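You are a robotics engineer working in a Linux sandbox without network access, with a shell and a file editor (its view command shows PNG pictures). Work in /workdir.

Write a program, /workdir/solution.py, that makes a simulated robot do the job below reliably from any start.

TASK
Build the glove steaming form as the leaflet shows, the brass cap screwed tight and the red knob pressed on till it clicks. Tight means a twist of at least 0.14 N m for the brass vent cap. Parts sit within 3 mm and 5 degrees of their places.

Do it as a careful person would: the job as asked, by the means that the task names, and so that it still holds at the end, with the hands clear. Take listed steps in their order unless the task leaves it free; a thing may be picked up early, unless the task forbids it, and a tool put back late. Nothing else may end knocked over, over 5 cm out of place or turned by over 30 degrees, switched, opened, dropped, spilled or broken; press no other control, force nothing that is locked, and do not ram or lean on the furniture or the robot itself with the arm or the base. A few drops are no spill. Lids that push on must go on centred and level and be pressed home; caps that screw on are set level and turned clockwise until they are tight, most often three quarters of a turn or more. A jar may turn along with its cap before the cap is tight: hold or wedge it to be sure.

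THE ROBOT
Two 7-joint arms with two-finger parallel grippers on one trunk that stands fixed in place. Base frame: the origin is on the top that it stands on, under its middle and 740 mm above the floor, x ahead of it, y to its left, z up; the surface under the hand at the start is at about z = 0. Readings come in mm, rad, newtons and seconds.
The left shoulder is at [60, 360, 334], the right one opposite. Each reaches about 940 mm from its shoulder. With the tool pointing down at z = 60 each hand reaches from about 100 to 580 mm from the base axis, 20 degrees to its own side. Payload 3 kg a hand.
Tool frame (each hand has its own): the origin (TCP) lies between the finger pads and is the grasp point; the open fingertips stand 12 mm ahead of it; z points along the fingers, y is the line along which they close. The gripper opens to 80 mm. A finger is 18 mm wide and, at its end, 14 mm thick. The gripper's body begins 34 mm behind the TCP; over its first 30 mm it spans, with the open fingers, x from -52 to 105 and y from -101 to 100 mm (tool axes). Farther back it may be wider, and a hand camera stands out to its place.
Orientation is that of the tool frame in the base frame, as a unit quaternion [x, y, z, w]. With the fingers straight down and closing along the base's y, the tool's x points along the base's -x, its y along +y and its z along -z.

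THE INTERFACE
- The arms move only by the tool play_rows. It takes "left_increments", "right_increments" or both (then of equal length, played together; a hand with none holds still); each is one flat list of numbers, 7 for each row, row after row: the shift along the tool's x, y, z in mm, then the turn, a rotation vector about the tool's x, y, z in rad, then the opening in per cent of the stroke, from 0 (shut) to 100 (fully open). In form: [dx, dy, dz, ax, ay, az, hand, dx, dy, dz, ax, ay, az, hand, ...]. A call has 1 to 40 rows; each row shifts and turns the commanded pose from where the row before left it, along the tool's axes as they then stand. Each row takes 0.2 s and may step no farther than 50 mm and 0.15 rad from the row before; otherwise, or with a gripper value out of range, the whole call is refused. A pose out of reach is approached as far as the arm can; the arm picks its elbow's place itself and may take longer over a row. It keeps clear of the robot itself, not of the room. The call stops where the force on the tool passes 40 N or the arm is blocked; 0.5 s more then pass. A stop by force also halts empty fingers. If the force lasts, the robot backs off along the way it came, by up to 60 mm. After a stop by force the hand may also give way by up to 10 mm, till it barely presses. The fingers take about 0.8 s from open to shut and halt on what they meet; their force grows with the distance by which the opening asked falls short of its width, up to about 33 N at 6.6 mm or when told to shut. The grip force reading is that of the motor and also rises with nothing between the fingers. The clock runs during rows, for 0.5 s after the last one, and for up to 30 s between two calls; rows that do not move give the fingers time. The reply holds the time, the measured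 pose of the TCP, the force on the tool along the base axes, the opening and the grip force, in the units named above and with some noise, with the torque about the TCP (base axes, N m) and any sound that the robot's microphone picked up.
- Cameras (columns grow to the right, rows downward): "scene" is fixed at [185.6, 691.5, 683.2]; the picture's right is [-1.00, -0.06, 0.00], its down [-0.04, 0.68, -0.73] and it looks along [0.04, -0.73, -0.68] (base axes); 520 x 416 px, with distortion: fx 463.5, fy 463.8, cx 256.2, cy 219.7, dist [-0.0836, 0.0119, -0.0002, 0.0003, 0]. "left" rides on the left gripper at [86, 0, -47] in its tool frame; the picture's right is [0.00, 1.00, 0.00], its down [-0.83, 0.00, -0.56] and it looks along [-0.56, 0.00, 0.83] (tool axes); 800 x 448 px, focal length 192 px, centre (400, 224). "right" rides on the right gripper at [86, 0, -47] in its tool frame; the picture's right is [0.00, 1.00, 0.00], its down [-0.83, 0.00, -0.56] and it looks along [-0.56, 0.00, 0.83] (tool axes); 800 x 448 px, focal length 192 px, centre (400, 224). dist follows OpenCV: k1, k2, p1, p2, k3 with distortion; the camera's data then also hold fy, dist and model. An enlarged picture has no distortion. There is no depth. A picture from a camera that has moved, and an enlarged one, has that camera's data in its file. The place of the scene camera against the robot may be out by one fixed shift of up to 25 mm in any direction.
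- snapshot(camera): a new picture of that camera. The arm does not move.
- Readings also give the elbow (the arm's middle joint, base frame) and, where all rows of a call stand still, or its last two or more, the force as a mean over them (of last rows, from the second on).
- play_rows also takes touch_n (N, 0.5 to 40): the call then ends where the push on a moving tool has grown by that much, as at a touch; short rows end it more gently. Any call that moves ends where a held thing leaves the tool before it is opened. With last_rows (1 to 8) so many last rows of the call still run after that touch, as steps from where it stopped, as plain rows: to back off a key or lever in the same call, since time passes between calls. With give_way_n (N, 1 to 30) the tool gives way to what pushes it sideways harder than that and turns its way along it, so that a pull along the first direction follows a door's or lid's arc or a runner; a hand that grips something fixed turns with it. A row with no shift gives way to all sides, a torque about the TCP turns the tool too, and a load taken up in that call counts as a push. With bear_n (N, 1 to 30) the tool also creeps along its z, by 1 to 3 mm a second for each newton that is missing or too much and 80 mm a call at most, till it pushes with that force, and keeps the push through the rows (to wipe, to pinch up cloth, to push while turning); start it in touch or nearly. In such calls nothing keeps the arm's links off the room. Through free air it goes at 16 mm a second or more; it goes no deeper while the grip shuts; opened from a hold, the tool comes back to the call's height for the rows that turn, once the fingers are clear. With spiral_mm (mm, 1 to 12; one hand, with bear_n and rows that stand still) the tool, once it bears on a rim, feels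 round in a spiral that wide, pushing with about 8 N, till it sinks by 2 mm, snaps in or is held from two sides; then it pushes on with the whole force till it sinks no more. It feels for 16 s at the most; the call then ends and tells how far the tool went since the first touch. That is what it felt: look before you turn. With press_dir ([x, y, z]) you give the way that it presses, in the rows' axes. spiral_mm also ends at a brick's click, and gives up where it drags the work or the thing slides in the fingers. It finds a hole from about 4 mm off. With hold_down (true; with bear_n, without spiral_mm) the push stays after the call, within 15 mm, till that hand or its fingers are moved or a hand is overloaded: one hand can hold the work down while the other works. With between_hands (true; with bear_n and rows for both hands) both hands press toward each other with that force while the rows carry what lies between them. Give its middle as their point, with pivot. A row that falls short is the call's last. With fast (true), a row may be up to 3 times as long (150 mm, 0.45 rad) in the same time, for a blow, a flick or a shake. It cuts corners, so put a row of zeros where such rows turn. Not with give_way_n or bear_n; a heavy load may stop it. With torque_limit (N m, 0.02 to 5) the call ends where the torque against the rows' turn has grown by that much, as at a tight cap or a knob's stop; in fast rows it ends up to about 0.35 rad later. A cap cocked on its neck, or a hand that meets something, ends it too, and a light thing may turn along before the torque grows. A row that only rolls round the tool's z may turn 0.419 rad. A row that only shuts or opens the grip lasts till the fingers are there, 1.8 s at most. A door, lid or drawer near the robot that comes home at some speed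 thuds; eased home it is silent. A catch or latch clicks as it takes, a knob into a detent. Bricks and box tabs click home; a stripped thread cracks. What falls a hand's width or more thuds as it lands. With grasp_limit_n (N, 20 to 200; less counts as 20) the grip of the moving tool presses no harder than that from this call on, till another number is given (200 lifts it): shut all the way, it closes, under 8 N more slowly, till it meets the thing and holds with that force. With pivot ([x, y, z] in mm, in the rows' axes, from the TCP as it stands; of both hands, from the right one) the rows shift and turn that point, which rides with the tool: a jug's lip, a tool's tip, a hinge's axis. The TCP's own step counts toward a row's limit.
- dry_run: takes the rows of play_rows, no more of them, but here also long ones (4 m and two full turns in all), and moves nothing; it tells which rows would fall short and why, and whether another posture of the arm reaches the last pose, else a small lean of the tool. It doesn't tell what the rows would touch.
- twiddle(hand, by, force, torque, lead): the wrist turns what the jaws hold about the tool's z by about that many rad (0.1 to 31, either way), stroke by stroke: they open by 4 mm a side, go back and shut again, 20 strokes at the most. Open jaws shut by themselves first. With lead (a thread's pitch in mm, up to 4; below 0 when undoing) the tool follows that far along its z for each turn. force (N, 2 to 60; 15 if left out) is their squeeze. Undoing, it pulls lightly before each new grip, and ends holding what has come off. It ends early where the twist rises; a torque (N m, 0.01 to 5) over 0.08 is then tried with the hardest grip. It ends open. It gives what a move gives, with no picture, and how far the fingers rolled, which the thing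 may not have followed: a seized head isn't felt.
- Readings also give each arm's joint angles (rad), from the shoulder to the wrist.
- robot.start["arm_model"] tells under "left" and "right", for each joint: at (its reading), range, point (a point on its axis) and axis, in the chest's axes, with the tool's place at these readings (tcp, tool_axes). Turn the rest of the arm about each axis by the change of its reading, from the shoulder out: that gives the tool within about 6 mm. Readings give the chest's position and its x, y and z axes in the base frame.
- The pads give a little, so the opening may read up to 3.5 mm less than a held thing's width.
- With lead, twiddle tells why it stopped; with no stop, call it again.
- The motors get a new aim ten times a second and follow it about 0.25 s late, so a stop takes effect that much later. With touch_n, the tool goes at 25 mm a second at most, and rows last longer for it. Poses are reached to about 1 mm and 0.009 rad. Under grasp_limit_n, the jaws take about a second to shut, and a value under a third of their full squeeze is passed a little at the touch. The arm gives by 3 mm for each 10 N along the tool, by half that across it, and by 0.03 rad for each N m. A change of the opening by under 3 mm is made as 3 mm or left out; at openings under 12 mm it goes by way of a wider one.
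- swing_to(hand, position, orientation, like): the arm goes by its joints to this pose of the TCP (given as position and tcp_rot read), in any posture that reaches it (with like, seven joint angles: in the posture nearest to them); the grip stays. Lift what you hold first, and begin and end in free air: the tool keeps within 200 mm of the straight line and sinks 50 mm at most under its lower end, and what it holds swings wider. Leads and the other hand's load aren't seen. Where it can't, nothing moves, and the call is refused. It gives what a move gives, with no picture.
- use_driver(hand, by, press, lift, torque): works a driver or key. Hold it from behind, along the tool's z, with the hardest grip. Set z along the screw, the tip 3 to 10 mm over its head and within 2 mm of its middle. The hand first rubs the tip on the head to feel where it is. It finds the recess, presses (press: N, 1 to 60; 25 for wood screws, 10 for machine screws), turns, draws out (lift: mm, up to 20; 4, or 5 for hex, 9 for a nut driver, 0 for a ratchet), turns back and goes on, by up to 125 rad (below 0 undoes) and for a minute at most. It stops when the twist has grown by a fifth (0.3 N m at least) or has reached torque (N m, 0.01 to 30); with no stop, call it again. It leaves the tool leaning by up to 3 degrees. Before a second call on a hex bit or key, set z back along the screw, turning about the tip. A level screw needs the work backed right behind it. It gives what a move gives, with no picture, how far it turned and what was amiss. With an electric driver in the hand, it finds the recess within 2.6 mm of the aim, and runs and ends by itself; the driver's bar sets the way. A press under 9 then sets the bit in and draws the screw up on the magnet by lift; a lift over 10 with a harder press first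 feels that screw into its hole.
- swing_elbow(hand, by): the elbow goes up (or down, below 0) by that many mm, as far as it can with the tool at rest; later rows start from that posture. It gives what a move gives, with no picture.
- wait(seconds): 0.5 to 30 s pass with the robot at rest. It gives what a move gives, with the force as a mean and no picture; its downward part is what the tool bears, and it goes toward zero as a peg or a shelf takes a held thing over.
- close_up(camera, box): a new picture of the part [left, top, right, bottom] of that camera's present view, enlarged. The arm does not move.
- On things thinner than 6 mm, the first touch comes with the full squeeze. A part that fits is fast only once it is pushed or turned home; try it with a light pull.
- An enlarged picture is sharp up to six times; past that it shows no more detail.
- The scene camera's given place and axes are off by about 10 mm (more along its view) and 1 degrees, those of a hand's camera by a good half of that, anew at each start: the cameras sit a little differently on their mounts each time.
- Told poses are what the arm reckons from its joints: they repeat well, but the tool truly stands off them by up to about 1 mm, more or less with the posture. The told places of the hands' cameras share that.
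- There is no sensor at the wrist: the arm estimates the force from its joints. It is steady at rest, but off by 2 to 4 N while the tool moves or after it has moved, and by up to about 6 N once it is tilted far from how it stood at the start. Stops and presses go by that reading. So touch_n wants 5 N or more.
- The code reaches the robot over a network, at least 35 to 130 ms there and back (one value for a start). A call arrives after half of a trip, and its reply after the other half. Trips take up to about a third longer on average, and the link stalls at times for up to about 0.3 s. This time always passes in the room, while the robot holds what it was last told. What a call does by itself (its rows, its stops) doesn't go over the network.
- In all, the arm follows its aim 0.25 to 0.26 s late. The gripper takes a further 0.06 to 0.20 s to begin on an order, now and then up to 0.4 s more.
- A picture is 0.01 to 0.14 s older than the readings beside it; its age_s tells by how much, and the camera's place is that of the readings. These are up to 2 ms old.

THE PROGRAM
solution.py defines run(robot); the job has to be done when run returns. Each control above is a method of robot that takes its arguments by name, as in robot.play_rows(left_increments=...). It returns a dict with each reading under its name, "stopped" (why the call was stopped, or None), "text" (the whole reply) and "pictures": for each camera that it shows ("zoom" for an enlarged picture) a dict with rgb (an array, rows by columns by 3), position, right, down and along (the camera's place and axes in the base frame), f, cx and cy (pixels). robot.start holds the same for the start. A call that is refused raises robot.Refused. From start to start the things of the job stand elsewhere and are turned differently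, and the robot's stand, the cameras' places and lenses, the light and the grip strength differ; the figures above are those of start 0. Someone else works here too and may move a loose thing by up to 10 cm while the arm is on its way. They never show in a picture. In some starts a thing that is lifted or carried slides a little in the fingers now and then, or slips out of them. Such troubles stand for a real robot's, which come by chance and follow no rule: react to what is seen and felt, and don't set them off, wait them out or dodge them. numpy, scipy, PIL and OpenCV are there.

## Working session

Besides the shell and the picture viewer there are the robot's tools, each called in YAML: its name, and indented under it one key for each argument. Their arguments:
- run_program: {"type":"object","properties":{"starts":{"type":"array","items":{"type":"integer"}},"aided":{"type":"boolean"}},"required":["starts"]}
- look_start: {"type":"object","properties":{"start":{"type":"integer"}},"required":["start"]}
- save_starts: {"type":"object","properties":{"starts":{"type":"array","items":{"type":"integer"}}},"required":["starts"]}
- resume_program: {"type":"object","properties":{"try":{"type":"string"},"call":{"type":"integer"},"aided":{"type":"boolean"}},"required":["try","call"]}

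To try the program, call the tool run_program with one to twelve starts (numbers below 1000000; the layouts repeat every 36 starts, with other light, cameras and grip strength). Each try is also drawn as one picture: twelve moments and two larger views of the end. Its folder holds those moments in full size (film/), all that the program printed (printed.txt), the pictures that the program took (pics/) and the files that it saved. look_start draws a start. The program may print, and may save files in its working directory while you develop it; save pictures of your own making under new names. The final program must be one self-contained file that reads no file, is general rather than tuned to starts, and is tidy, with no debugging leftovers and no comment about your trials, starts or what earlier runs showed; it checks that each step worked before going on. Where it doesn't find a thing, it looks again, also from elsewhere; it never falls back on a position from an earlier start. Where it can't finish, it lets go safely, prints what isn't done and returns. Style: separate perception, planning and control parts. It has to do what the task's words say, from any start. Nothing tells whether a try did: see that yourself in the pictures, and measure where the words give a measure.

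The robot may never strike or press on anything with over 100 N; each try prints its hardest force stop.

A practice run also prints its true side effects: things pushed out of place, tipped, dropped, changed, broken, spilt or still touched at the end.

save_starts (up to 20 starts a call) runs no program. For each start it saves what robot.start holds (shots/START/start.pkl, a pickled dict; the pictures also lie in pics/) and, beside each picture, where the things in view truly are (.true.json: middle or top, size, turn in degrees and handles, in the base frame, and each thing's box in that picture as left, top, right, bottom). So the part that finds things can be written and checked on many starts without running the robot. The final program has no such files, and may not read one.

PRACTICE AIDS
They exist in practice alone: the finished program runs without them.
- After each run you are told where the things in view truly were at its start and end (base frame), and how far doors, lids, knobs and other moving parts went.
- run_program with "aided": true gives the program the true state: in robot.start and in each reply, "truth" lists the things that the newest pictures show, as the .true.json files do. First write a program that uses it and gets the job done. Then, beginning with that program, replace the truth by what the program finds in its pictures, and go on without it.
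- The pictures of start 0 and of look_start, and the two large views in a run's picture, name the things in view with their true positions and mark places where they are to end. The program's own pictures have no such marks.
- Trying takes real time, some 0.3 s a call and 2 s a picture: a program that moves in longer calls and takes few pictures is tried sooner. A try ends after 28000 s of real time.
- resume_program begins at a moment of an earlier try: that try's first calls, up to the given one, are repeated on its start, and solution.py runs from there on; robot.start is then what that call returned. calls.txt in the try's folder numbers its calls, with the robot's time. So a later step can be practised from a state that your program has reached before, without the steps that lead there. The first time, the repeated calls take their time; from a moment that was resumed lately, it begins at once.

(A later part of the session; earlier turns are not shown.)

```bash
cd /workdir; cat src/d_vision.py src/e_world.py
```

```text
# =============================================================================
# Perception: pictures, and fitting shapes to them
# =============================================================================

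_PITCH = turn(Y, -np.arcsin(0.5624))
MOUNT = pose((85.6, 0.0, -47.4), _PITCH @ turn(Z, np.pi / 2))      # the hand camera's told place on the tool
FOCAL, WIDTH, HEIGHT = 192.2, 800, 448


class Picture:
    """One picture of a hand camera, with the pose of the tool and of the camera."""

    def __init__(self, shot, place, mount):
        axes = Rotation.from_matrix(np.c_[shot["right"], shot["down"], shot["along"]]).as_matrix()
        self.tool = pose(place, axes @ MOUNT[:3, :3].T)
        self.frame = self.tool @ mount
        self.focal, self.centre = shot["f"], np.array([shot["cx"], shot["cy"]]) - 0.5
        self.rgb = shot["rgb"].astype(np.float32)
        self.size = np.array(self.rgb.shape[1::-1])
        self.tones = cv2.GaussianBlur(np.sqrt(self.rgb + 8) * 16, (0, 0), 0.7)
        self._slopes = {}

    @property
    def eye(self):
        return self.frame[:3, 3]

    def project(self, points):
        local = (points - self.eye) @ self.frame[:3, :3]
        return local[..., :2] / np.maximum(local[..., 2:], 1.0) * self.focal + self.centre

    def across(self, points, tangents):
        """Where edge points show, and the direction across the edge there."""
        pixels = self.project(points)
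        along = unit(self.project(points + 0.2 * tangents) - pixels)
        return pixels, along[..., ::-1] * (-1, 1)

    def shows(self, pixels, border=3):
        return np.all((pixels > border) & (pixels < self.size - 1 - border), -1)

    def scale(self, point):
        """Pixels for each mm at a point."""
        return self.focal / max((point - self.eye) @ self.frame[:3, 2], 1.0)

    def on_level(self, pixels, height):
        """The points at a height that show at these pixels."""
        flat = (np.asarray(pixels, float) - self.centre) / self.focal
        rays = np.concatenate([flat, np.ones_like(flat[..., :1])], -1) @ self.frame[:3, :3].T
        return self.eye + rays * (height - self.eye[2]) / np.minimum(rays[..., 2:], -1e-3)

    def slopes(self, blur):
        """For each pixel, the direction of the edge there as a doubled angle, and as long as the edge is clear."""
        if blur not in self._slopes:
            gx, gy = (cv2.Sobel(self.tones, -1, *order, scale=1 / 8) for order in ((1, 0), (0, 1)))
            field = np.dstack([(gx * gx - gy * gy).sum(2), (2 * gx * gy).sum(2)])
            field = cv2.GaussianBlur(field, (0, 0), 1.0)
            field /= np.linalg.norm(field, axis=2, keepdims=True) + 12.0
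            self._slopes[blur] = cv2.GaussianBlur(field, (0, 0), blur) * np.sqrt(1 + (blur / 1.6) ** 2)
        return self._slopes[blur]


def sample(image, pixels):
    """An image's values at sub-pixel places."""
    flat = np.ascontiguousarray(pixels, np.float32).reshape(-1, 2)
    padded = np.resize(flat, (-(-max(len(flat), 1) // 1024) * 1024, 2)).reshape(-1, 1024, 2)
    values = cv2.remap(image, padded, None, cv2.INTER_LINEAR, borderMode=cv2.BORDER_CONSTANT)
    return values.reshape(padded.shape[0] * 1024, -1)[:len(flat)].reshape(pixels.shape[:-1] + image.shape[2:])


def visible_edges(shape, frame, picture, others=()):
    """Points and tangents of the edges that a picture should show, in the shape's frame."""
    back = inverse(frame)
    eye = carry(back, picture.eye)
    points, tangents = shape.rims(eye)
    keep = picture.shows(picture.project(carry(frame, points))) & (angle_between(tangents, eye - points) % np.pi > 0.1)
    keep[keep] = shape.in_sight(points[keep], eye, placed(back, others))
    return points[keep], tangents[keep]


def find_edges(picture, pixels, normals, reach):
    """Across each expected edge: how far off the nearest clear edge lies (pixels), and how clear it is (0 to 1)."""
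    offsets = np.arange(-np.ceil(reach) - 2, np.ceil(reach) + 2.1, 0.5)
    along = normals[:, ::-1] * (1, -1)
    spots = (pixels[:, None, None] + offsets[:, None, None] * normals[:, None, None]
             + np.arange(-2, 3)[:, None] * along[:, None, None])
    profile = sample(picture.tones, np.clip(spots, 0, picture.size - 1)).mean(2)
    slope = np.linalg.norm(profile[:, 2:] - profile[:, :-2], axis=2)
    left, middle, right = slope[:, :-2], slope[:, 1:-1], slope[:, 2:]
    clarity = middle ** 2 / (middle ** 2 + 3.0 ** 2)
    merit = ((middle >= left) & (middle > right)) * clarity * middle ** 0.3 * np.exp(-(offsets[2:-2] / reach) ** 2)
    rows, best = np.arange(len(pixels)), merit.argmax(1)
    a, b, c = left[rows, best], middle[rows, best], right[rows, best]
    found = offsets[2:-2][best] + np.clip(0.25 * (a - c) / np.minimum(a - 2 * b + c, -1e-6), -0.3, 0.3)
    field = sample(picture.slopes(0.3), pixels + found[:, None] * normals)
    aligned = np.sum(unit(field) * doubled(normals), 1) > 0.5
    return found, clarity[rows, best] * aligned * (merit[rows, best] > 0)


def doubled(normals):
    return np.stack([normals[..., 0] ** 2 - normals[..., 1] ** 2, 2 * normals[..., 0] * normals[..., 1]], -1)


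def edge_scores(shape, frame, shifts, picture, blur, others=()):
    """How well the shape's edges lie on those of the picture, for each of many poses near a frame."""
    points, tangents = visible_edges(shape, frame, picture, others)
    if len(points) < 8:
        return np.zeros(len(shifts))
    every = max(1, len(points) // 90)
    points, tangents = points[::every], tangents[::every]
    _, normals = picture.across(carry(frame, points), tangents @ frame[:3, :3].T)
    field = sample(picture.slopes(blur), picture.project(carry(shifts, points)))
    return np.sum(field * doubled(normals), -1).mean(1)


class Fit:
    """A pose found in pictures, and the share of the expected edges that were really there."""

    def __init__(self, frame, share=0.0, count=0, error=0.0):
        self.frame, self.share, self.count, self.error = frame, share, count, error


def fit(shape, frame, pictures, spread, reach=(8, 5, 3, 2, 2), others=(), prior=None):
    """Move a shape till its edges lie on those in the pictures.

    spread tells how far it may be from the prior pose: three shifts and three turns in its own axes."""
    prior = frame if prior is None else prior
    spread = np.maximum(spread, 1e-6)
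    nudges = np.array([nudge(step) for step in np.diag([0.02] * 3 + [2e-4] * 3)])
    result = Fit(frame)
    for pixels_off in reach:
        rows, misses, weights = [], [], []
        for picture in pictures:
            points, tangents = visible_edges(shape, frame, picture, others)
            pixels, normals = picture.across(carry(frame, points), tangents @ frame[:3, :3].T)
            moved = picture.project(carry(frame @ nudges, points)) - pixels
            rows.append(np.sum(moved * normals, -1).T / ([0.02] * 3 + [2e-4] * 3))
            for kept, new in zip((misses, weights), find_edges(picture, pixels, normals, pixels_off)):
                kept.append(new)
        rows, misses, weights = np.vstack(rows), np.concatenate(misses), np.concatenate(weights)
        if len(misses) < 8:
            return Fit(frame)
        step, drift = np.zeros(6), difference(prior, frame)
        for width in np.geomspace(pixels_off, max(0.6, pixels_off / 4), 5):
            trust = weights / (1 + ((misses - rows @ step) / width) ** 2) ** 2
            step = np.linalg.solve((rows.T * trust) @ rows + np.diag(spread ** -2.0),
                                   (rows.T * trust) @ misses - drift / spread ** 2)
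        frame, left = frame @ nudge(step), np.abs(misses - rows @ step)
        good = (left < 1.3) & (weights > 0.3)
        result = Fit(frame, good.mean(), good.sum(), np.sqrt(np.mean(left[good] ** 2)) if good.any() else 0.0)
    return result



def find_mount(picture, opening):
    """Where the camera really sits on the tool, from a picture of the gripper's own fingers."""
    jaws = jaw_edges(opening)
    shifts = grid(np.arange(-18, 19), np.arange(-18, 19), np.arange(-30, 31, 2.5)) @ picture.frame[:3, :3].T
    guesses = shifted(np.repeat(picture.tool[None], len(shifts), 0), shifts)
    guess = guesses[edge_scores(jaws, picture.tool, guesses, picture, 2.5).argmax()]
    return fit(jaws, guess, [picture], (9, 9, 9, 0.03, 0.03, 0.03), (6, 4, 3, 2, 2))


def search(shape, frame, axes, picture, steps, spread, others):
    """Fit a shape near a pose, starting from the best of many steps away from it.

    The steps and the spread count along the axes of a pose of their own."""
    local = shape.at(inverse(axes) @ frame)
    guesses = axes @ pose(steps[:, :3], Rotation.from_rotvec(steps[:, 3:]).as_matrix())
    scores = edge_scores(local, axes, guesses, picture, max(2.0, 0.8 * picture.scale(axes[:3, 3])), others)
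    reach = np.geomspace(max(4.0, 1.5 * picture.scale(axes[:3, 3])), 2, 4).tolist() + [2]
    found, other = (fit(local, guess, [picture], spread, reach, others) for guess in (axes, guesses[scores.argmax()]))
    if other.count > 1.15 * found.count + 2 and other.share > found.share:
        found = other
    found.frame = found.frame @ inverse(axes) @ frame
    return found


def find_on_table(thing, picture, others, shape=None):
    """The pose of a thing that rests within a few mm of where it is thought to be."""
    turns = [0.0] if thing.round and thing.upright else np.radians(np.arange(-6, 7, 2))
    steps = grid(np.arange(-9, 9.1, 1.5), np.arange(-9, 9.1, 1.5), [0], [0], [0], turns)
    return search(shape or thing.shape, thing.frame, pose(thing.middle), picture, steps,
                  (3, 3, 0.2, 1e-4, 1e-4, 0.04 * (len(turns) > 1)), others)


def find_in_hand(thing, frame, picture, others):
    """The pose of a held part, which may have slid and turned between the pads."""
    steps = grid(np.arange(-9, 9.1, 1.5), [0], np.arange(-9, 9.1, 1.5), [0], np.radians(np.arange(-16, 17, 4)), [0])
    return search(thing.shape, frame, picture.tool, picture, steps, (1.0, 0.5, 1.0, 0.008, 0.015, 0.008), others)


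def find_seated(thing, picture, others):
    """The pose of a part on the form, which may stand proud of its place."""
    steps = grid([0], [0], np.arange(-2, 14.1, 1.0), [0], [0], [0])
    return search(thing.shape, thing.frame, pose(thing.frame[:3, 3]), picture, steps, (0.3, 0.3, 4, 0.01, 0.01, 0.005), others)


# =============================================================================
# Perception: what is where on the table
# =============================================================================

# Before the table has been seen: as high as the leaflet and the parts may stand.
UNSEEN = solid((530, 0, 135), (420, 1500, 270)) + solid((300, 0, 55), (640, 1500, 110))


class World:
    """The loose things, the parts that sit on the base, and whatever else is in the way."""

    def __init__(self):
        self.loose, self.mounted, self.clutter, self.base = [], [], UNSEEN, None

    def solids(self, *without):
        things = self.loose + self.mounted + ([self.base] if self.base else [])
        return self.clutter + [part for thing in things if thing not in without for part in thing.solids]

    def form(self):
        """The base with its parts, as one shape."""
        shape = SHAPES["base"]
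        for part in self.mounted:
            shape = shape + part.shape.at(inverse(self.base.frame) @ part.frame)
        return shape

    def move_base(self, frame):
        self.base = self.base or Thing("base", frame)
        for part in self.mounted:
            part.frame = frame @ inverse(self.base.frame) @ part.frame
        self.base.frame = frame

    def update(self, pictures, wanted):
        pass
```

```bash
cd /workdir; cat src/j_job.py
```

```text
# =============================================================================
# Control: the job
# =============================================================================

CLEAR = 0.5                 # the share of a thing's edges that has to show for it to count as seen
TIGHT = 0.17                # N m: the twist that the cap has to bear, with a margin
VIEWS = ({"left": ((230, 270), (300, 0)), "right": ((300, -240), (220, -500))},
         {"left": ((330, 140), (200, -90)), "right": ((220, -170), (370, -420))})


def apart(frame, other):
    """How far two poses differ: mm, with a degree counted as one mm."""
    step = difference(frame, other)
    return np.linalg.norm(step[:3]) + np.degrees(np.linalg.norm(step[3:]))


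class Job:
    """Builds the form step by step, one hand at a time."""

    def __init__(self, robot):
        self.hands = {name: Hand(robot, name) for name in HANDS}
        self.world, self.done, self.surveys, self.banned = World(), 0, 0, set()
        self.active = self.hands[HANDS[0]]
        self.parks = {name: Room(hand.arm, []).reach(pose([(200, hand.arm.side * 700, 420)], turn(Z, hand.arm.side * 1.1) @ DOWN))[1][0]
                      for name, hand in self.hands.items()}

    # ---- getting about

    def other(self, hand):
        return self.hands[HANDS[hand.name == HANDS[0]]]

    def room(self, hand, *without):
        """A hand's free space once the other one is out of the way."""
        other = self.other(hand)
        return Room(hand.arm, self.world.solids(*without) + arm_solids(other.arm, self.parks[other.name]))

    def rooms(self, *without):
        return {name: self.room(hand, *without) for name, hand in self.hands.items()}

    def swing(self, hand, joints):
        """Go to a posture by a clear way; False if there is none."""
        if np.abs(hand.joints - joints).max() < 0.02:
            return True
        other = self.other(hand)
        room = Room(hand.arm, self.world.solids() + arm_solids(other.arm, other.joints))
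        way = room.route(hand.joints, joints, hand.width, hand.load)
        for stop in way or ():
            hand.swing(stop)
        return way is not None

    def park(self, hand):
        return np.abs(hand.joints - self.parks[hand.name]).max() < 0.2 or self.swing(hand, self.parks[hand.name])

    def travel(self, hand, joints):
        other = self.other(hand)
        parked = self.park(other) or self.park(hand) and self.park(other)
        self.active = hand
        if not (parked and self.swing(hand, joints)):
            raise Trouble(f"there is no clear way for the {hand.name} arm")

    # ---- looking

    def prepare(self):
        """Lift the hands over the leaflet and find their cameras' true places."""
        for hand in self.hands.values():
            hand.order = 100.0
            hand.rise(max(0.0, 400 - hand.tool[2, 3]))
        for hand in self.hands.values():
            for _ in range(4):
                if hand.calibrate():
                    break
                hand.move(hand.tool @ pose(rotation=turn(Z, 0.4 * hand.arm.side)))
            else:
                raise Trouble(f"the {hand.name} camera does not show its fingers")

    def survey(self):
        """Look over the whole table, from other places than the last time."""
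        pictures, views = [], VIEWS[self.surveys % len(VIEWS)]
        self.surveys += 1
        for hand in (self.active, self.other(self.active)):
            for x, y in views[hand.name]:
                pitch = np.arcsin(-MOUNT[0, 2]) - np.arctan2(370 - x, 470)
                tools = pose((x, y, 470), turn(Z, np.radians([0, -15, 15])) @ turn(Y, pitch) @ DOWN) @ pose(-MOUNT[:3, 3])
                costs, joints = self.room(hand).reach(tools)
                self.travel(hand, joints[np.argmin(costs + (0, 1, 1))])
                pictures.append((hand.overview(), hand.solids))
        wanted = [kind for kind, _, _ in STEPS[len(self.world.mounted):]]
        for hand in self.hands.values():
            if hand.part:
                wanted.remove(hand.part.kind)
        self.world.update(pictures, wanted)
        self.banned.clear()

    def see(self, hand, thing):
        """Look closely at a thing on the table."""
        picture = hand.look(carry(thing.frame, thing.shape.edges[:, :3]), 16)
        found = find_on_table(thing, picture, hand.solids + self.world.solids(thing))
        if found.share < CLEAR:
            raise Lost(f"the {thing.kind} is not where it was")
        thing.frame = found.frame

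    def see_form(self, hand, seat):
        """Look closely at the form around one place on it."""
        world = self.world
        picture = hand.look(carry(world.base.frame, seat + grid((-40, 40), (-40, 40), (0, 30))), 14)
        found = find_on_table(world.base, picture, hand.solids + world.solids(world.base, *world.mounted), world.form())
        if found.share < 0.8 * CLEAR:
            raise Lost("the base is not where it was")
        world.move_base(found.frame)

    def see_held(self, hand):
        """Check that the hand still holds its part, and find out how."""
        part = hand.part
        if not -4.5 < hand.width - hand.grip.width < 3:
            self.let_go(hand)
            raise Lost(f"the {part.kind} is not in the fingers")
        picture = hand.look(carry(hand.held, part.shape.edges[:, :3]), 12)
        found = find_in_hand(part, hand.held, picture, placed(hand.tool, jaw_solids(hand.width)) + self.world.solids())
        if found.share > 0.8 * CLEAR:
            hand.grip = Grip(inverse(found.frame) @ picture.tool, hand.grip.width, play=hand.grip.opening - hand.grip.width)

    def see_seated(self, hand, part, seat):
        """How far a part on the form stands proud of its place."""
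        self.see_form(hand, seat)
        picture = hand.look(carry(part.frame, part.shape.edges[:, :3]), 16)
        found = find_seated(part, picture, hand.solids + self.world.solids(part))
        step = found.frame[:3, 3] - part.frame[:3, 3]
        if found.share < 0.8 * CLEAR or np.linalg.norm(step[:2]) > 3:
            self.world.mounted.remove(part)
            raise Lost(f"the {part.kind} does not sit on the form")
        return step[2]

    # ---- handling a part

    def let_go(self, hand):
        hand.open_to(min(hand.grip.width + 12, hand.grip.opening))
        hand.part = hand.grip = None

    def plan(self, part, goal):
        """The next transfer toward a goal: of the part itself, or else of one that stands in its way."""
        handicap = {name: 0.7 * (hand is not self.active) for name, hand in self.hands.items()}
        plan = Planner(self.rooms(part), part, handicap, self.banned).plan(goal)
        near = [thing for thing in self.world.loose if (thing.kind, True) in GRIPS and thing is not part]
        near = sorted(near, key=lambda thing: np.linalg.norm(thing.middle - part.middle))[:3]
        for group in ([0], [1], [2], [0, 1], [0, 2], [0, 1, 2]) if plan.cost > 9 else ():
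            blockers = [near[index] for index in group if index < len(near)]
            if Planner(self.rooms(part, *blockers), part, handicap, self.banned).plan(goal).cost < min(plan.cost - 4, 14):
                aside = Planner(self.rooms(blockers[0]), blockers[0], handicap).aside()
                if aside.hand:
                    return blockers[0], aside
        if not plan.hand:
            raise Trouble(f"no hand can get at the {part.kind}")
        return part, plan

    def pick(self, part, plan):
        """Take a part; False if it has to be planned anew."""
        hand, planned = self.hands[plan.hand], part.frame
        hand.open_to(80)
        self.travel(hand, plan.pick.joints)
        self.see(hand, part)
        if apart(planned, part.frame) > 2.5:
            return False
        tool = part.frame @ inverse(planned) @ plan.pick.tool
        if not hand.can_reach(shifted(tool, (0, 0, HOVER)), tool):
            self.banned.add((hand.name, plan.grip))
            return False
        hand.open_to(plan.grip.opening)
        hand.move(shifted(tool, (0, 0, HOVER - 5)))
        if not hand.try_move(shifted(tool, (0, 0, 2)), pace=5.0, touch_n=10):
            self.banned.add((hand.name, plan.grip))
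            raise Lost(f"something is in the way to the {part.kind}")
        hand.settle(tool)
        hand.shut()
        self.world.loose.remove(part)
        hand.part, hand.grip = part, Grip(plan.grip.tool @ inverse(tool) @ hand.tool, plan.grip.width, play=plan.grip.opening - plan.grip.width)
        hand.rise(HOVER, pace=15.0)
        return True

    def lower(self, hand, frame, travel):
        """Lower the held part toward a pose till it touches; returns how far above that it stopped."""
        hand.settle(shifted(frame @ hand.grip.tool, (0, 0, travel + 4)))
        grip = hand.grip
        self.see_held(hand)
        if apart(grip.tool, hand.grip.tool) > 3:
            raise Trouble(f"the {hand.part.kind} slid in the fingers")
        hand.settle(shifted(frame @ hand.grip.tool, (0, 0, travel + 3)))
        hand.try_move(shifted(frame @ hand.grip.tool, (0, 0, -4)), pace=2.0, touch_n=8)
        return hand.held[2, 3] - frame[2, 3]

    def set_aside(self, hand, goal=None):
        """Put the held part down on the table."""
        self.see_held(hand)
        part, room = hand.part, self.room(hand)
        goals = ([goal] if goal else []) + [Goal(frame) for frame in resting_places(room, part)]
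        station = next((each for each in (place_station(room, part, hand.grip, goal, hand.joints) for goal in goals)
                        if each.cost < 8), None)
        if not station:
            raise Trouble(f"there is no place to put the {part.kind} down")
        self.travel(hand, station.joints)
        self.see_held(hand)
        self.lower(hand, station.part, 0.0)
        part.frame = station.part
        self.let_go(hand)
        self.world.loose.append(part)
        hand.rise(station.rise + 15)
        self.banned.clear()

    def mount(self, hand, seat, travel):
        """Bring the held part onto its post or into its socket."""
        self.see_held(hand)
        part, grip, base = hand.part, hand.grip, self.world.base.frame
        station = place_station(self.room(hand), part, grip, Goal(base @ pose(seat), travel, True), hand.joints)
        if station.cost == np.inf:
            return self.set_aside(hand)
        self.travel(hand, station.joints)
        self.see_held(hand)
        self.see_form(hand, seat)
        if max(apart(grip.tool, hand.grip.tool), apart(base, self.world.base.frame)) > 3:
            return
        frame = self.world.base.frame @ inverse(base) @ station.part
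        proud = self.lower(hand, frame, travel)
        if proud > travel - 2.5:
            hand.bear(10, spiral_mm=3)
            proud = hand.held[2, 3] - frame[2, 3]
        if proud > travel - 2.5:
            raise Trouble(f"the {part.kind} did not go on")
        if proud > 1.5 and part.kind not in ("cap", "knob"):
            hand.try_move(shifted(frame @ hand.grip.tool, (0, 0, -8)), pace=2.0, touch_n=22)
        self.let_go(hand)
        part.frame = self.world.base.frame @ pose(seat)
        self.world.mounted.append(part)
        hand.move(shifted(frame @ grip.tool, (0, 0, station.rise)))

    # ---- making a part fast

    def hover(self, part, seat, find):
        """Bring a hand over a part on the form, to the station that find gives for its room."""
        choices = [(find(self.room(hand, part), part, hand.joints), hand) for hand in self.hands.values()]
        station, hand = min(choices, key=lambda choice: choice[0].cost + (choice[1] is not self.active))
        if station.cost == np.inf:
            raise Trouble(f"no hand can get at the {part.kind} on the form")
        before = self.world.base.frame
        hand.open_to(80)
        self.travel(hand, station.joints)
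        self.see_seated(hand, part, seat)
        if apart(before, self.world.base.frame) > 3:
            raise Trouble("the base has moved")
        station.tool = self.world.base.frame @ inverse(before) @ station.tool
        return hand, station

    def screw(self, cap, seat):
        """Turn the cap clockwise, stroke by stroke, till it bears the twist."""
        hand, station = self.hover(cap, seat, screw_station)
        hand.open_to(40)
        hand.move(shifted(station.tool, (0, 0, 25)), shifted(station.tool, (0, 0, 3)), pace=5.0, touch_n=10)
        for turned in np.arange(0, 11 * np.pi, station.stroke):
            start = shifted(station.tool, (0, 0, max(0.0, 3 - 0.2 * turned)))
            hand.move(start)
            if hand.twiddle(station.stroke) and turned < 8.5 * np.pi:
                continue
            hand.move(start)
            if self.bears_twist(hand):
                hand.rise(station.rise)
                return
        raise Trouble("the cap does not get tight")

    def bears_twist(self, hand):
        """Twist the cap with the hardest grip; what the wrist is rid of as the jaws open is the twist that it bore."""
        hand.shut()
        if abs(hand.width - 27) > 3:
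            raise Trouble("the cap is not in the fingers")
        hand.move(hand.tool @ pose(rotation=turn(Z, 0.15)), spin=0.03)
        hand.wait()
        twist = hand.twist
        hand.open_to(40)
        return twist - hand.twist >= TIGHT

    def press(self, part, seat):
        """Press a part home with the shut fingertips; True if it clicked."""
        hand, station = self.hover(part, seat, press_station)
        hand.shut()
        hand.move(shifted(station.tool, (0, 0, 20)))
        hand.try_move(shifted(station.tool, (0, 0, -3)), pace=2.0, touch_n=7)
        heard = hand.heard
        if not heard:
            hand.bear(29)
            heard = hand.heard
        if not heard and hand.tool[2, 3] - station.tool[2, 3] > 1.5:
            hand.try_move(shifted(hand.tool, (0, 0, -8)), pace=0.7, touch_n=9)
            heard = hand.heard
        hand.try_move(shifted(station.tool, (0, 0, station.rise + 10)))
        return "snap" in heard or "click" in heard

    def fasten(self, part, seat):
        """Screw or press a part home as it needs, and check that it is."""
        clicked = part.kind == "knob" and self.press(part, seat)
        if part.kind == "cap":
            self.screw(part, seat)
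        self.active.open_to(80)
        proud = self.see_seated(self.active, part, seat)
        if proud > 2 and part.kind not in ("cap", "knob"):
            self.press(part, seat)
            self.active.open_to(80)
            proud = self.see_seated(self.active, part, seat)
        if proud > (3 if clicked else 2):
            raise Trouble(f"the {part.kind} is not home")

    # ---- the steps

    def advance(self):
        """Do the next piece of the present step."""
        kind, seat, travel = STEPS[self.done]
        world, hand = self.world, next((hand for hand in self.hands.values() if hand.part), None)
        part = next((thing for thing in world.loose if thing.kind == kind), None)
        if not world.base:
            raise Lost("the base was not found")
        if len(world.mounted) > self.done:
            self.fasten(world.mounted[-1], seat)
            self.done += 1
            self.banned.clear()
        elif hand and hand.part.kind == kind:
            self.mount(hand, seat, travel)
        elif hand:
            self.set_aside(hand)
        elif part:
            part, plan = self.plan(part, Goal(world.base.frame @ pose(seat), travel, True))
            if self.pick(part, plan) and not plan.goal.final:
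                self.set_aside(self.active, plan.goal)
        else:
            raise Lost(f"no {kind} was found")

    def back_off(self):
        """After a trouble: take the active hand straight up, out of the work."""
        hand = self.active
        if hand.part and hand.width < hand.grip.width - 4.5:
            self.let_go(hand)
        elif not hand.part and hand.width > 5 and hand.order == 0:
            hand.open_to(hand.width + 12)
        for _ in range(8):
            if self.room(hand).swing_gap(hand.joints[None], hand.width, hand.load)[0] > 15 and hand.tool[2, 3] > 90:
                break
            hand.try_move(shifted(hand.tool, (0, 0, 25)), pace=10.0)

    def build(self):
        self.prepare()
        lost = True
        for step in range(len(STEPS)):
            troubles = 0
            for _ in range(30):
                try:
                    if lost:
                        self.survey()
                        lost = False
                    self.advance()
                except Trouble as trouble:
                    troubles += 1
                    if troubles > 7:
                        raise
                    print(f"Trying again: {trouble}.")
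                    self.back_off()
                    lost = lost or isinstance(trouble, Lost) or troubles % 3 == 0
                if self.done > step:
                    break
            else:
                raise Trouble(f"the {STEPS[step][0]} does not get to its place")

    def finish(self):
        """Put down whatever is still held, and take the hands out of the way."""
        for hand in (self.active, self.other(self.active)):
            try:
                if hand.part:
                    self.set_aside(hand)
                self.park(hand)
            except Trouble as trouble:
                print(f"The {hand.name} hand is not clear: {trouble}.")


def run(robot):
    job = Job(robot)
    try:
        job.build()
        print("The form is built.")
    except (Trouble, robot.Refused) as trouble:
        print(f"Stopped: {trouble}. Not done: {', '.join(kind for kind, _, _ in STEPS[job.done:])}.")
        job.back_off()
    job.finish()
```

```bash
cd /workdir; cat src/i_control.py src/h_grasps.py
```

```text
# =============================================================================
# Control: one arm
# =============================================================================


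class Trouble(Exception):
    """A step that did not work."""


class Lost(Trouble):
    """A thing that is not where it was last seen."""


class Hand:
    """The readings, moves and camera of one arm."""

    def __init__(self, robot, name):
        self.robot, self.name, self.mount = robot, name, MOUNT
        self.arm = Kinematics(robot.start, name)
        self.part = self.grip = None                    # what the hand holds, and how
        self._note(robot.start)
        self.order = min(100.0, self.width / 0.8)       # the opening last asked for, in per cent

    def _note(self, reply):
        self.tool = pose(reply[self.name + "_position"], Rotation.from_quat(reply[self.name + "_tcp_rot"]).as_matrix())
        self.joints = np.array(reply[self.name + "_joint angles"])
        self.width = reply[self.name + "_grip_width"]
        self.twist = reply[self.name + "_torque"][2]
        self.stopped, self.heard = reply.get("stopped"), str(reply.get("heard", ""))
        return not self.stopped

    @property
    def held(self):
        """The pose of the part in the hand."""
        return self.tool @ inverse(self.grip.tool)

    @property
    def load(self):
        return load_spheres(self.part.shape, inverse(self.grip.tool)) if self.part else NO_LOAD

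    @property
    def solids(self):
        """The fingers and what they hold."""
        return placed(self.tool, jaw_solids(self.width)) + (placed(self.held, self.part.shape.solids) if self.part else [])

    def _flat(self, steps):
        return {self.name + "_increments": [float(value) for step in steps for value in (*step, self.order)]}

    def play(self, steps, **options):
        """Play rows; False if they were stopped."""
        return all(self._note(self.robot.play_rows(**self._flat(steps[first:first + 40]), **options))
                   for first in range(0, len(steps), 40))

    def _steps(self, targets, pace, spin=0.12):
        steps, here = [], self.tool
        for target in targets:
            whole = difference(here, target)
            count = int(max(np.linalg.norm(whole[:3]) / pace, np.linalg.norm(whole[3:5]) / 0.08, abs(whole[5]) / spin)) + 1
            for there in between(here, target, np.arange(1, count + 1) / count):
                steps.append(difference(here, there))
                here = there
        return steps

    def try_move(self, *targets, pace=25.0, spin=0.12, **options):
        """Go along straight lines through the tool poses, by so many mm a row; False if the move was stopped."""
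        return self.play(self._steps(targets, pace, spin), **options)

    def move(self, *targets, **options):
        if not self.try_move(*targets, **options):
            raise Trouble(f"the {self.name} hand was stopped: {self.stopped}")

    def settle(self, target):
        """Go to a tool pose as exactly as the arm can."""
        for _ in range(3):
            self.move(target, pace=15.0)
            if np.linalg.norm(difference(self.tool, target) * (1, 1, 1, 50, 50, 50)) < 0.4:
                break

    def rise(self, height, **options):
        self.move(shifted(self.tool, (0, 0, height)), **options)

    def twiddle(self, angle):
        """One clockwise stroke on a cap; False if it met the twist of a tight one."""
        free = self._note(self.robot.twiddle(hand=self.name, by=float(angle), force=15, torque=0.2, lead=1.5))
        self.order = self.width / 0.8
        return free

    def bear(self, force, **options):
        """Press straight down with a force."""
        return self.play([np.zeros(6)] * 8, bear_n=force, press_dir=(-self.tool[2, :3]).tolist(), **options)

    def can_reach(self, *targets):
        return "every row is in reach" in self.robot.dry_run(**self._flat(self._steps(targets, 20.0)))["text"]

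    def open_to(self, width, **options):
        self.order = float(np.clip(width / 0.8, 0, 100))
        self.play([np.zeros(6)], **options)

    def shut(self, force=200):
        self.open_to(0, grasp_limit_n=force)

    def swing(self, joints, halvings=2):
        """Go to a posture. Where the robot refuses the swing, go half way first, and the last piece by rows."""
        tool = self.arm.forward(joints)
        try:
            if not self._note(self.robot.swing_to(hand=self.name, position=tool[:3, 3].tolist(), like=joints.tolist(),
                                                  orientation=Rotation.from_matrix(tool[:3, :3]).as_quat().tolist())):
                raise Trouble(f"the {self.name} arm was stopped: {self.stopped}")
        except self.robot.Refused:
            if halvings:
                self.swing((self.joints + joints) / 2, halvings - 1)
                self.swing(joints, halvings - 1)
            else:
                self.move(*self.arm.forward(np.linspace(self.joints, joints, 5)[1:]))

    def wait(self, seconds=0.5):
        self._note(self.robot.wait(seconds=seconds))

    def _shot(self, left, top, zoom):
        width, height = WIDTH / zoom, HEIGHT / zoom
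        left, top = float(np.clip(left, 0, WIDTH - width)), float(np.clip(top, 0, HEIGHT - height))
        return self.robot.close_up(camera=self.name, box=[left, top, left + width, top + height])["pictures"]["zoom"]

    def picture(self, left, top, zoom):
        return Picture(self._shot(left, top, zoom), self.tool[:3, 3], self.mount)

    def overview(self):
        """Four enlarged pictures of what lies beyond the fingers, joined into one."""
        zoom = 3.5
        shots = [[self._shot(WIDTH / 2 + column * WIDTH / zoom, 52 + row * HEIGHT / zoom, zoom) for column in (-1, 0)]
                 for row in (0, 1)]
        rgb = np.vstack([np.hstack([shot["rgb"] for shot in row]) for row in shots])
        return Picture({**shots[0][0], "rgb": rgb}, self.tool[:3, 3], self.mount)

    def look(self, points, border=8.0):
        """The most enlarged picture that shows these points, with so many mm around them."""
        local = carry(inverse(self.tool @ self.mount), np.atleast_2d(points))
        depth = np.maximum(local[:, 2:], 30.0)
        pixels, around = local[:, :2] / depth * FOCAL + (WIDTH / 2, HEIGHT / 2), border * FOCAL / depth
        low, high = np.maximum((pixels - around).min(0), 0), np.minimum((pixels + around).max(0), (WIDTH, HEIGHT))
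        zoom = np.clip(((WIDTH, HEIGHT) / np.maximum(high - low, 1)).min(), 1.0, 6.0)
        return self.picture(*((low + high - np.array((WIDTH, HEIGHT)) / zoom) / 2), zoom)

    def calibrate(self):
        """Find the camera's true place on the tool; False if the fingers did not show clearly."""
        self.mount = MOUNT
        picture = self.picture(210, 235, 2.1)
        found = find_mount(picture, self.width)
        self.mount = inverse(found.frame) @ picture.frame
        return found.share > 0.75


# =============================================================================
# Planning: grips, and where to take and to set a part
# =============================================================================

PAD_MIDDLE = 3.0            # how far the middle of the pads lies ahead of the TCP
FINGERTIP = 12.0            # how far the fingertips stand ahead of the TCP
HOVER = 60.0                # the height above a grip from which the hand goes straight down
SPINS = np.radians(np.arange(0, 360, 15))
STROKES = np.radians((80, 55, 35))     # how far the wrist may turn the cap at a time


class Grip:
    """A way to hold a part: the tool's pose in the part's frame, the width held and how awkward it is."""

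    def __init__(self, tool, width, cost=0.0, play=18.0):
        self.tool, self.width, self.cost, self.opening = tool, width, cost, min(width + play, 80.0)


def grips_for(kind, upright):
    """All grips for a kind of part. A tilt above zero has the camera on top."""
    def grip(point, width, tilt, spin=0, cost=0.0, play=18.0, roll=0):
        axes = turn(Z, np.radians(spin)) @ turn(Y, np.radians(tilt)) @ DOWN @ turn(Z, np.radians(roll))
        cost += (abs(tilt) / 45 + 0.6) * (tilt != 0) + 0.2 * (tilt < 0)
        return Grip(pose(point, axes) @ pose((0, 0, -PAD_MIDDLE)), width, cost, play)

    tilts = (0, 15, -15, 30, -30, 45, -45, 60, -60)
    if kind in DIGITS and upright:
        size, length = DIGITS[kind]
        grips = [grip((0, 0, length - depth), size, tilt, cost=cost) for depth, cost in ((26, 0), (17, 0.4))
                 for tilt in tilts + (52, -52, 75, 90)]
    elif kind in DIGITS:
        size, length = DIGITS[kind]

        def above_table(tilt):
            corner = 9 * (abs(np.sin(np.radians(tilt))) + abs(np.cos(np.radians(tilt))))
            return np.sign(tilt) * (corner + 3 - size / 2)

        grips = [grip((above_table(tilt), 0, length - depth), size, tilt, cost=cost, play=play)
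                 for depth, cost, play in ((24, 0, 18), (17, 0.8, 10), (42, 1.5, 10))
                 for tilt in (37, 45, 60, 75, 90, 110, 130, -52, -60, -75, -90, -110, -125)]
        if length < 72:
            grips += [grip((above_table(90), 0, length / 2), length, 90, cost=4, roll=roll) for roll in (90, -90)]
    elif kind in ("cap", "knob"):
        size, low = (28, 11.5) if kind == "cap" else (32, 12.5)
        grips = [grip((0, 0, low + rise), size, tilt, cost=rise / 3) for rise in (0, 2.5, 5, 8)
                 for tilt in tilts + (37, -37, 53) if rise < 3 or abs(tilt) > 20]
        grips += [grip((4.5 * np.sign(tilt), 0, low + rise), size, tilt, cost=2 + rise / 3, play=12) for rise in (3.5, 6)
                  for tilt in (30, 37, 45, 50, 55, -30, -35)]
    elif kind == "cuff":
        grips = [grip((x, 0, 40.5), 32, tilt, spin, cost) for x, cost in ((0, 0), (-12, 2), (12, 2))
                 for tilt in tilts for spin in (0, 180)]
        grips += [grip((0, 0, 40.5), 64, tilt, spin, 2.5) for tilt in tilts for spin in (90, 270)]
    else:
        grips = [grip((x, 0, z), 24, tilt, spin, cost) for x, z, cost in ((-4, 66, 0), (-22, 66, 1), (16, 66, 1), (-4, 75, 1))
                 for tilt in tilts for spin in (0, 180)]
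    return grips


GRIPS = {(kind, upright): grips_for(kind, upright) for kind, _, _ in STEPS for upright in (True, False)}


def spun(thing, frame):
    """The poses that a part may have at a place: a round one may be turned at will."""
    return frame @ pose(rotation=turn(Z, SPINS)) if thing.round else frame[None]


class Station:
    """Where a hand works: the tool's pose, the part's pose, and the posture from which it comes down by the rise."""

    def __init__(self, cost=np.inf, tool=None, part=None, rise=0.0, joints=None, stroke=0.0):
        self.cost, self.tool, self.part, self.rise, self.joints, self.stroke = cost, tool, part, rise, joints, stroke


def best_station(room, thing, frames, grip, opening, rise, sight, near=None, stroke=0.0):
    """The best of the part's poses at which the hand can come down by the rise, open, shut and go up again.

    sight gives a height above the station, and a point that the camera should see from there."""
    tools, cost = frames @ grip.tool, np.zeros(len(frames))
    own = placed(frames[0], thing.shape.solids)
    turns = [tools @ pose(rotation=turn(Z, angle)) for angle in np.linspace(0, stroke, 10)[1:] if stroke]
    lifts = [shifted(tools, (0, 0, height)) for height in np.linspace(0, rise, int(rise / 18) + 2)]
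    for each in lifts + turns:
        able = np.isfinite(cost)
        jaws = np.minimum(room.jaw_gap(each[able], opening), room.jaw_gap(each[able], grip.width) + 1)
        body = room.body_gap(each[able], own)
        cost[able] = np.maximum(cost[able], 1.5 * crowding(jaws - 0.7, 5) + 3 * crowding(body - 1.5, 10))
    able = np.flatnonzero(np.isfinite(cost))
    if not len(able):
        return Station()
    cost[able] += room.blindness(carry(tools[able], MOUNT[:3, 3]) + (0, 0, sight[0]), sight[1])
    moves = [each[able] for each in [lifts[len(lifts) // 2], tools] + turns[2::3]]
    strain, joints = room.reach(lifts[-1][able], moves, near)
    best = np.argmin(cost[able] + strain)
    return Station(cost[able][best] + strain[best], tools[able][best], frames[able][best], rise, joints[best], stroke)


def pick_station(room, thing, grip, near=None):
    return best_station(room, thing, spun(thing, thing.frame), grip, grip.opening, HOVER, (HOVER, thing.middle), near)


def place_station(room, thing, grip, goal, near=None):
    opening = min(grip.width + 12, grip.opening)
    sight = (goal.travel + 4, goal.frame[:3, 3] + (0, 0, goal.travel + 6))
    return best_station(room, thing, spun(thing, goal.frame), grip, opening, goal.travel + 35, sight, near)


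def screw_station(room, cap, near):
    """From where to turn the cap, and by how much at a time."""
    grip = Grip(pose((0, 0, 15.5), DOWN), 28.0, play=12.0)
    stations = [best_station(room, cap, spun(cap, cap.frame), grip, grip.opening, 45.0, (45.0, cap.middle), near, stroke)
                for stroke in STROKES]
    for station, stroke in zip(stations, STROKES):
        station.cost += 2.0 / stroke
    return min(stations, key=lambda station: station.cost)


def press_station(room, thing, near):
    """From where to press on the top of a part with the shut fingertips."""
    grip = Grip(pose((0, 0, thing.shape.height + FINGERTIP), DOWN), 0.0)
    return best_station(room, thing, spun(thing, thing.frame), grip, 0.0, 45.0, (45.0, thing.middle), near)


class Goal:
    """Where a part is to go, how deep it slides in, and whether that is its place on the form."""

    def __init__(self, frame, travel=0.0, final=False):
        self.frame, self.travel, self.final = frame, travel, final


class Transfer:
    """One hand's plan to take a part and set it at a goal."""

    def __init__(self, cost=np.inf, hand=None, grip=None, pick=None, place=None, goal=None):
        self.cost, self.hand, self.grip, self.pick, self.place, self.goal = cost, hand, grip, pick, place, goal


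class Planner:
    """Finds how to bring one part to its place: at once, or by way of a free spot on the table."""

    def __init__(self, rooms, thing, handicap, banned=()):
        self.rooms, self.thing = rooms, thing
        self.choices = sorted(((grip.cost + handicap[hand], hand, grip) for hand in rooms for grip in GRIPS[thing.kind, thing.upright]
                               if (hand, grip) not in banned), key=lambda choice: choice[0])
        self._picks = {}

    def pick(self, hand, grip):
        if (hand, grip) not in self._picks:
            self._picks[hand, grip] = pick_station(self.rooms[hand], self.thing, grip)
        return self._picks[hand, grip]

    def direct(self, goal, limit=np.inf):
        """The cheapest transfer by either hand that costs less than the limit."""
        best = Transfer(limit)
        for cost, hand, grip in self.choices:
            if cost + 0.3 < best.cost and cost + self.pick(hand, grip).cost < best.cost:
                pick = self.pick(hand, grip)
                place = place_station(self.rooms[hand], self.thing, grip, goal, pick.joints)
                if cost + pick.cost + place.cost < best.cost:
                    best = Transfer(cost + pick.cost + place.cost, hand, grip, pick, place, goal)
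        return best

    def aside(self):
        """A transfer to any free spot."""
        plans = [self.direct(Goal(frame), 12.0) for frame in resting_places(self.rooms[HANDS[0]], self.thing)[::3]]
        return min(plans, key=lambda plan: plan.cost)

    def plan(self, goal):
        best = self.direct(goal)
        if best.cost < 8:
            return best
        usable = [choice for choice in self.choices if self.pick(*choice[1:]).cost < np.inf]
        ending = [(grip.cost + place_station(room, self.thing, grip, goal).cost, hand, grip)
                  for hand, room in self.rooms.items() for grip in GRIPS[self.thing.kind, self.thing.kind not in DIGITS]]
        ending = sorted((choice for choice in ending if choice[0] < np.inf), key=lambda choice: choice[0])
        self.choices, total = usable, best.cost
        for frame in resting_places(self.rooms[HANDS[0]], self.thing) if usable and ending else ():
            moved = Thing(self.thing.kind, frame)
            second = min(cost + pick_station(self.rooms[hand], moved, grip).cost for cost, hand, grip in ending[:24])
            first = self.direct(Goal(frame), 2 * (total - second - 3) if second < np.inf else 0.0)
            if first.hand:
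                best, total = first, first.cost / 2 + second + 3
        return best


def resting_places(room, thing, count=3):
    """Poses for a part at the most open spots of the table."""
    spots = grid(np.arange(200, 480, 20), np.arange(-460, 461, 20), [15])
    room_at = np.minimum(*(distance(room.solids[1:] + ARM_FEET, spots + (0, 0, z), 150.0) + z / 2 for z in (0, 50)))
    merit = room_at - 0.08 * np.linalg.norm(spots - (320, 0, 15), axis=1)
    rest = lying(thing.kind) if thing.kind in DIGITS else np.eye(4)
    frames = []
    for _ in range(count):
        spot = spots[merit.argmax()]
        merit[np.linalg.norm(spots - spot, axis=1) < 110] = -np.inf
        frames += [pose((*spot[:2], 0), turn(Z, angle)) @ rest for angle in SPINS[::24 if thing.kind in ("cap", "knob") else 3]]
    return frames
```

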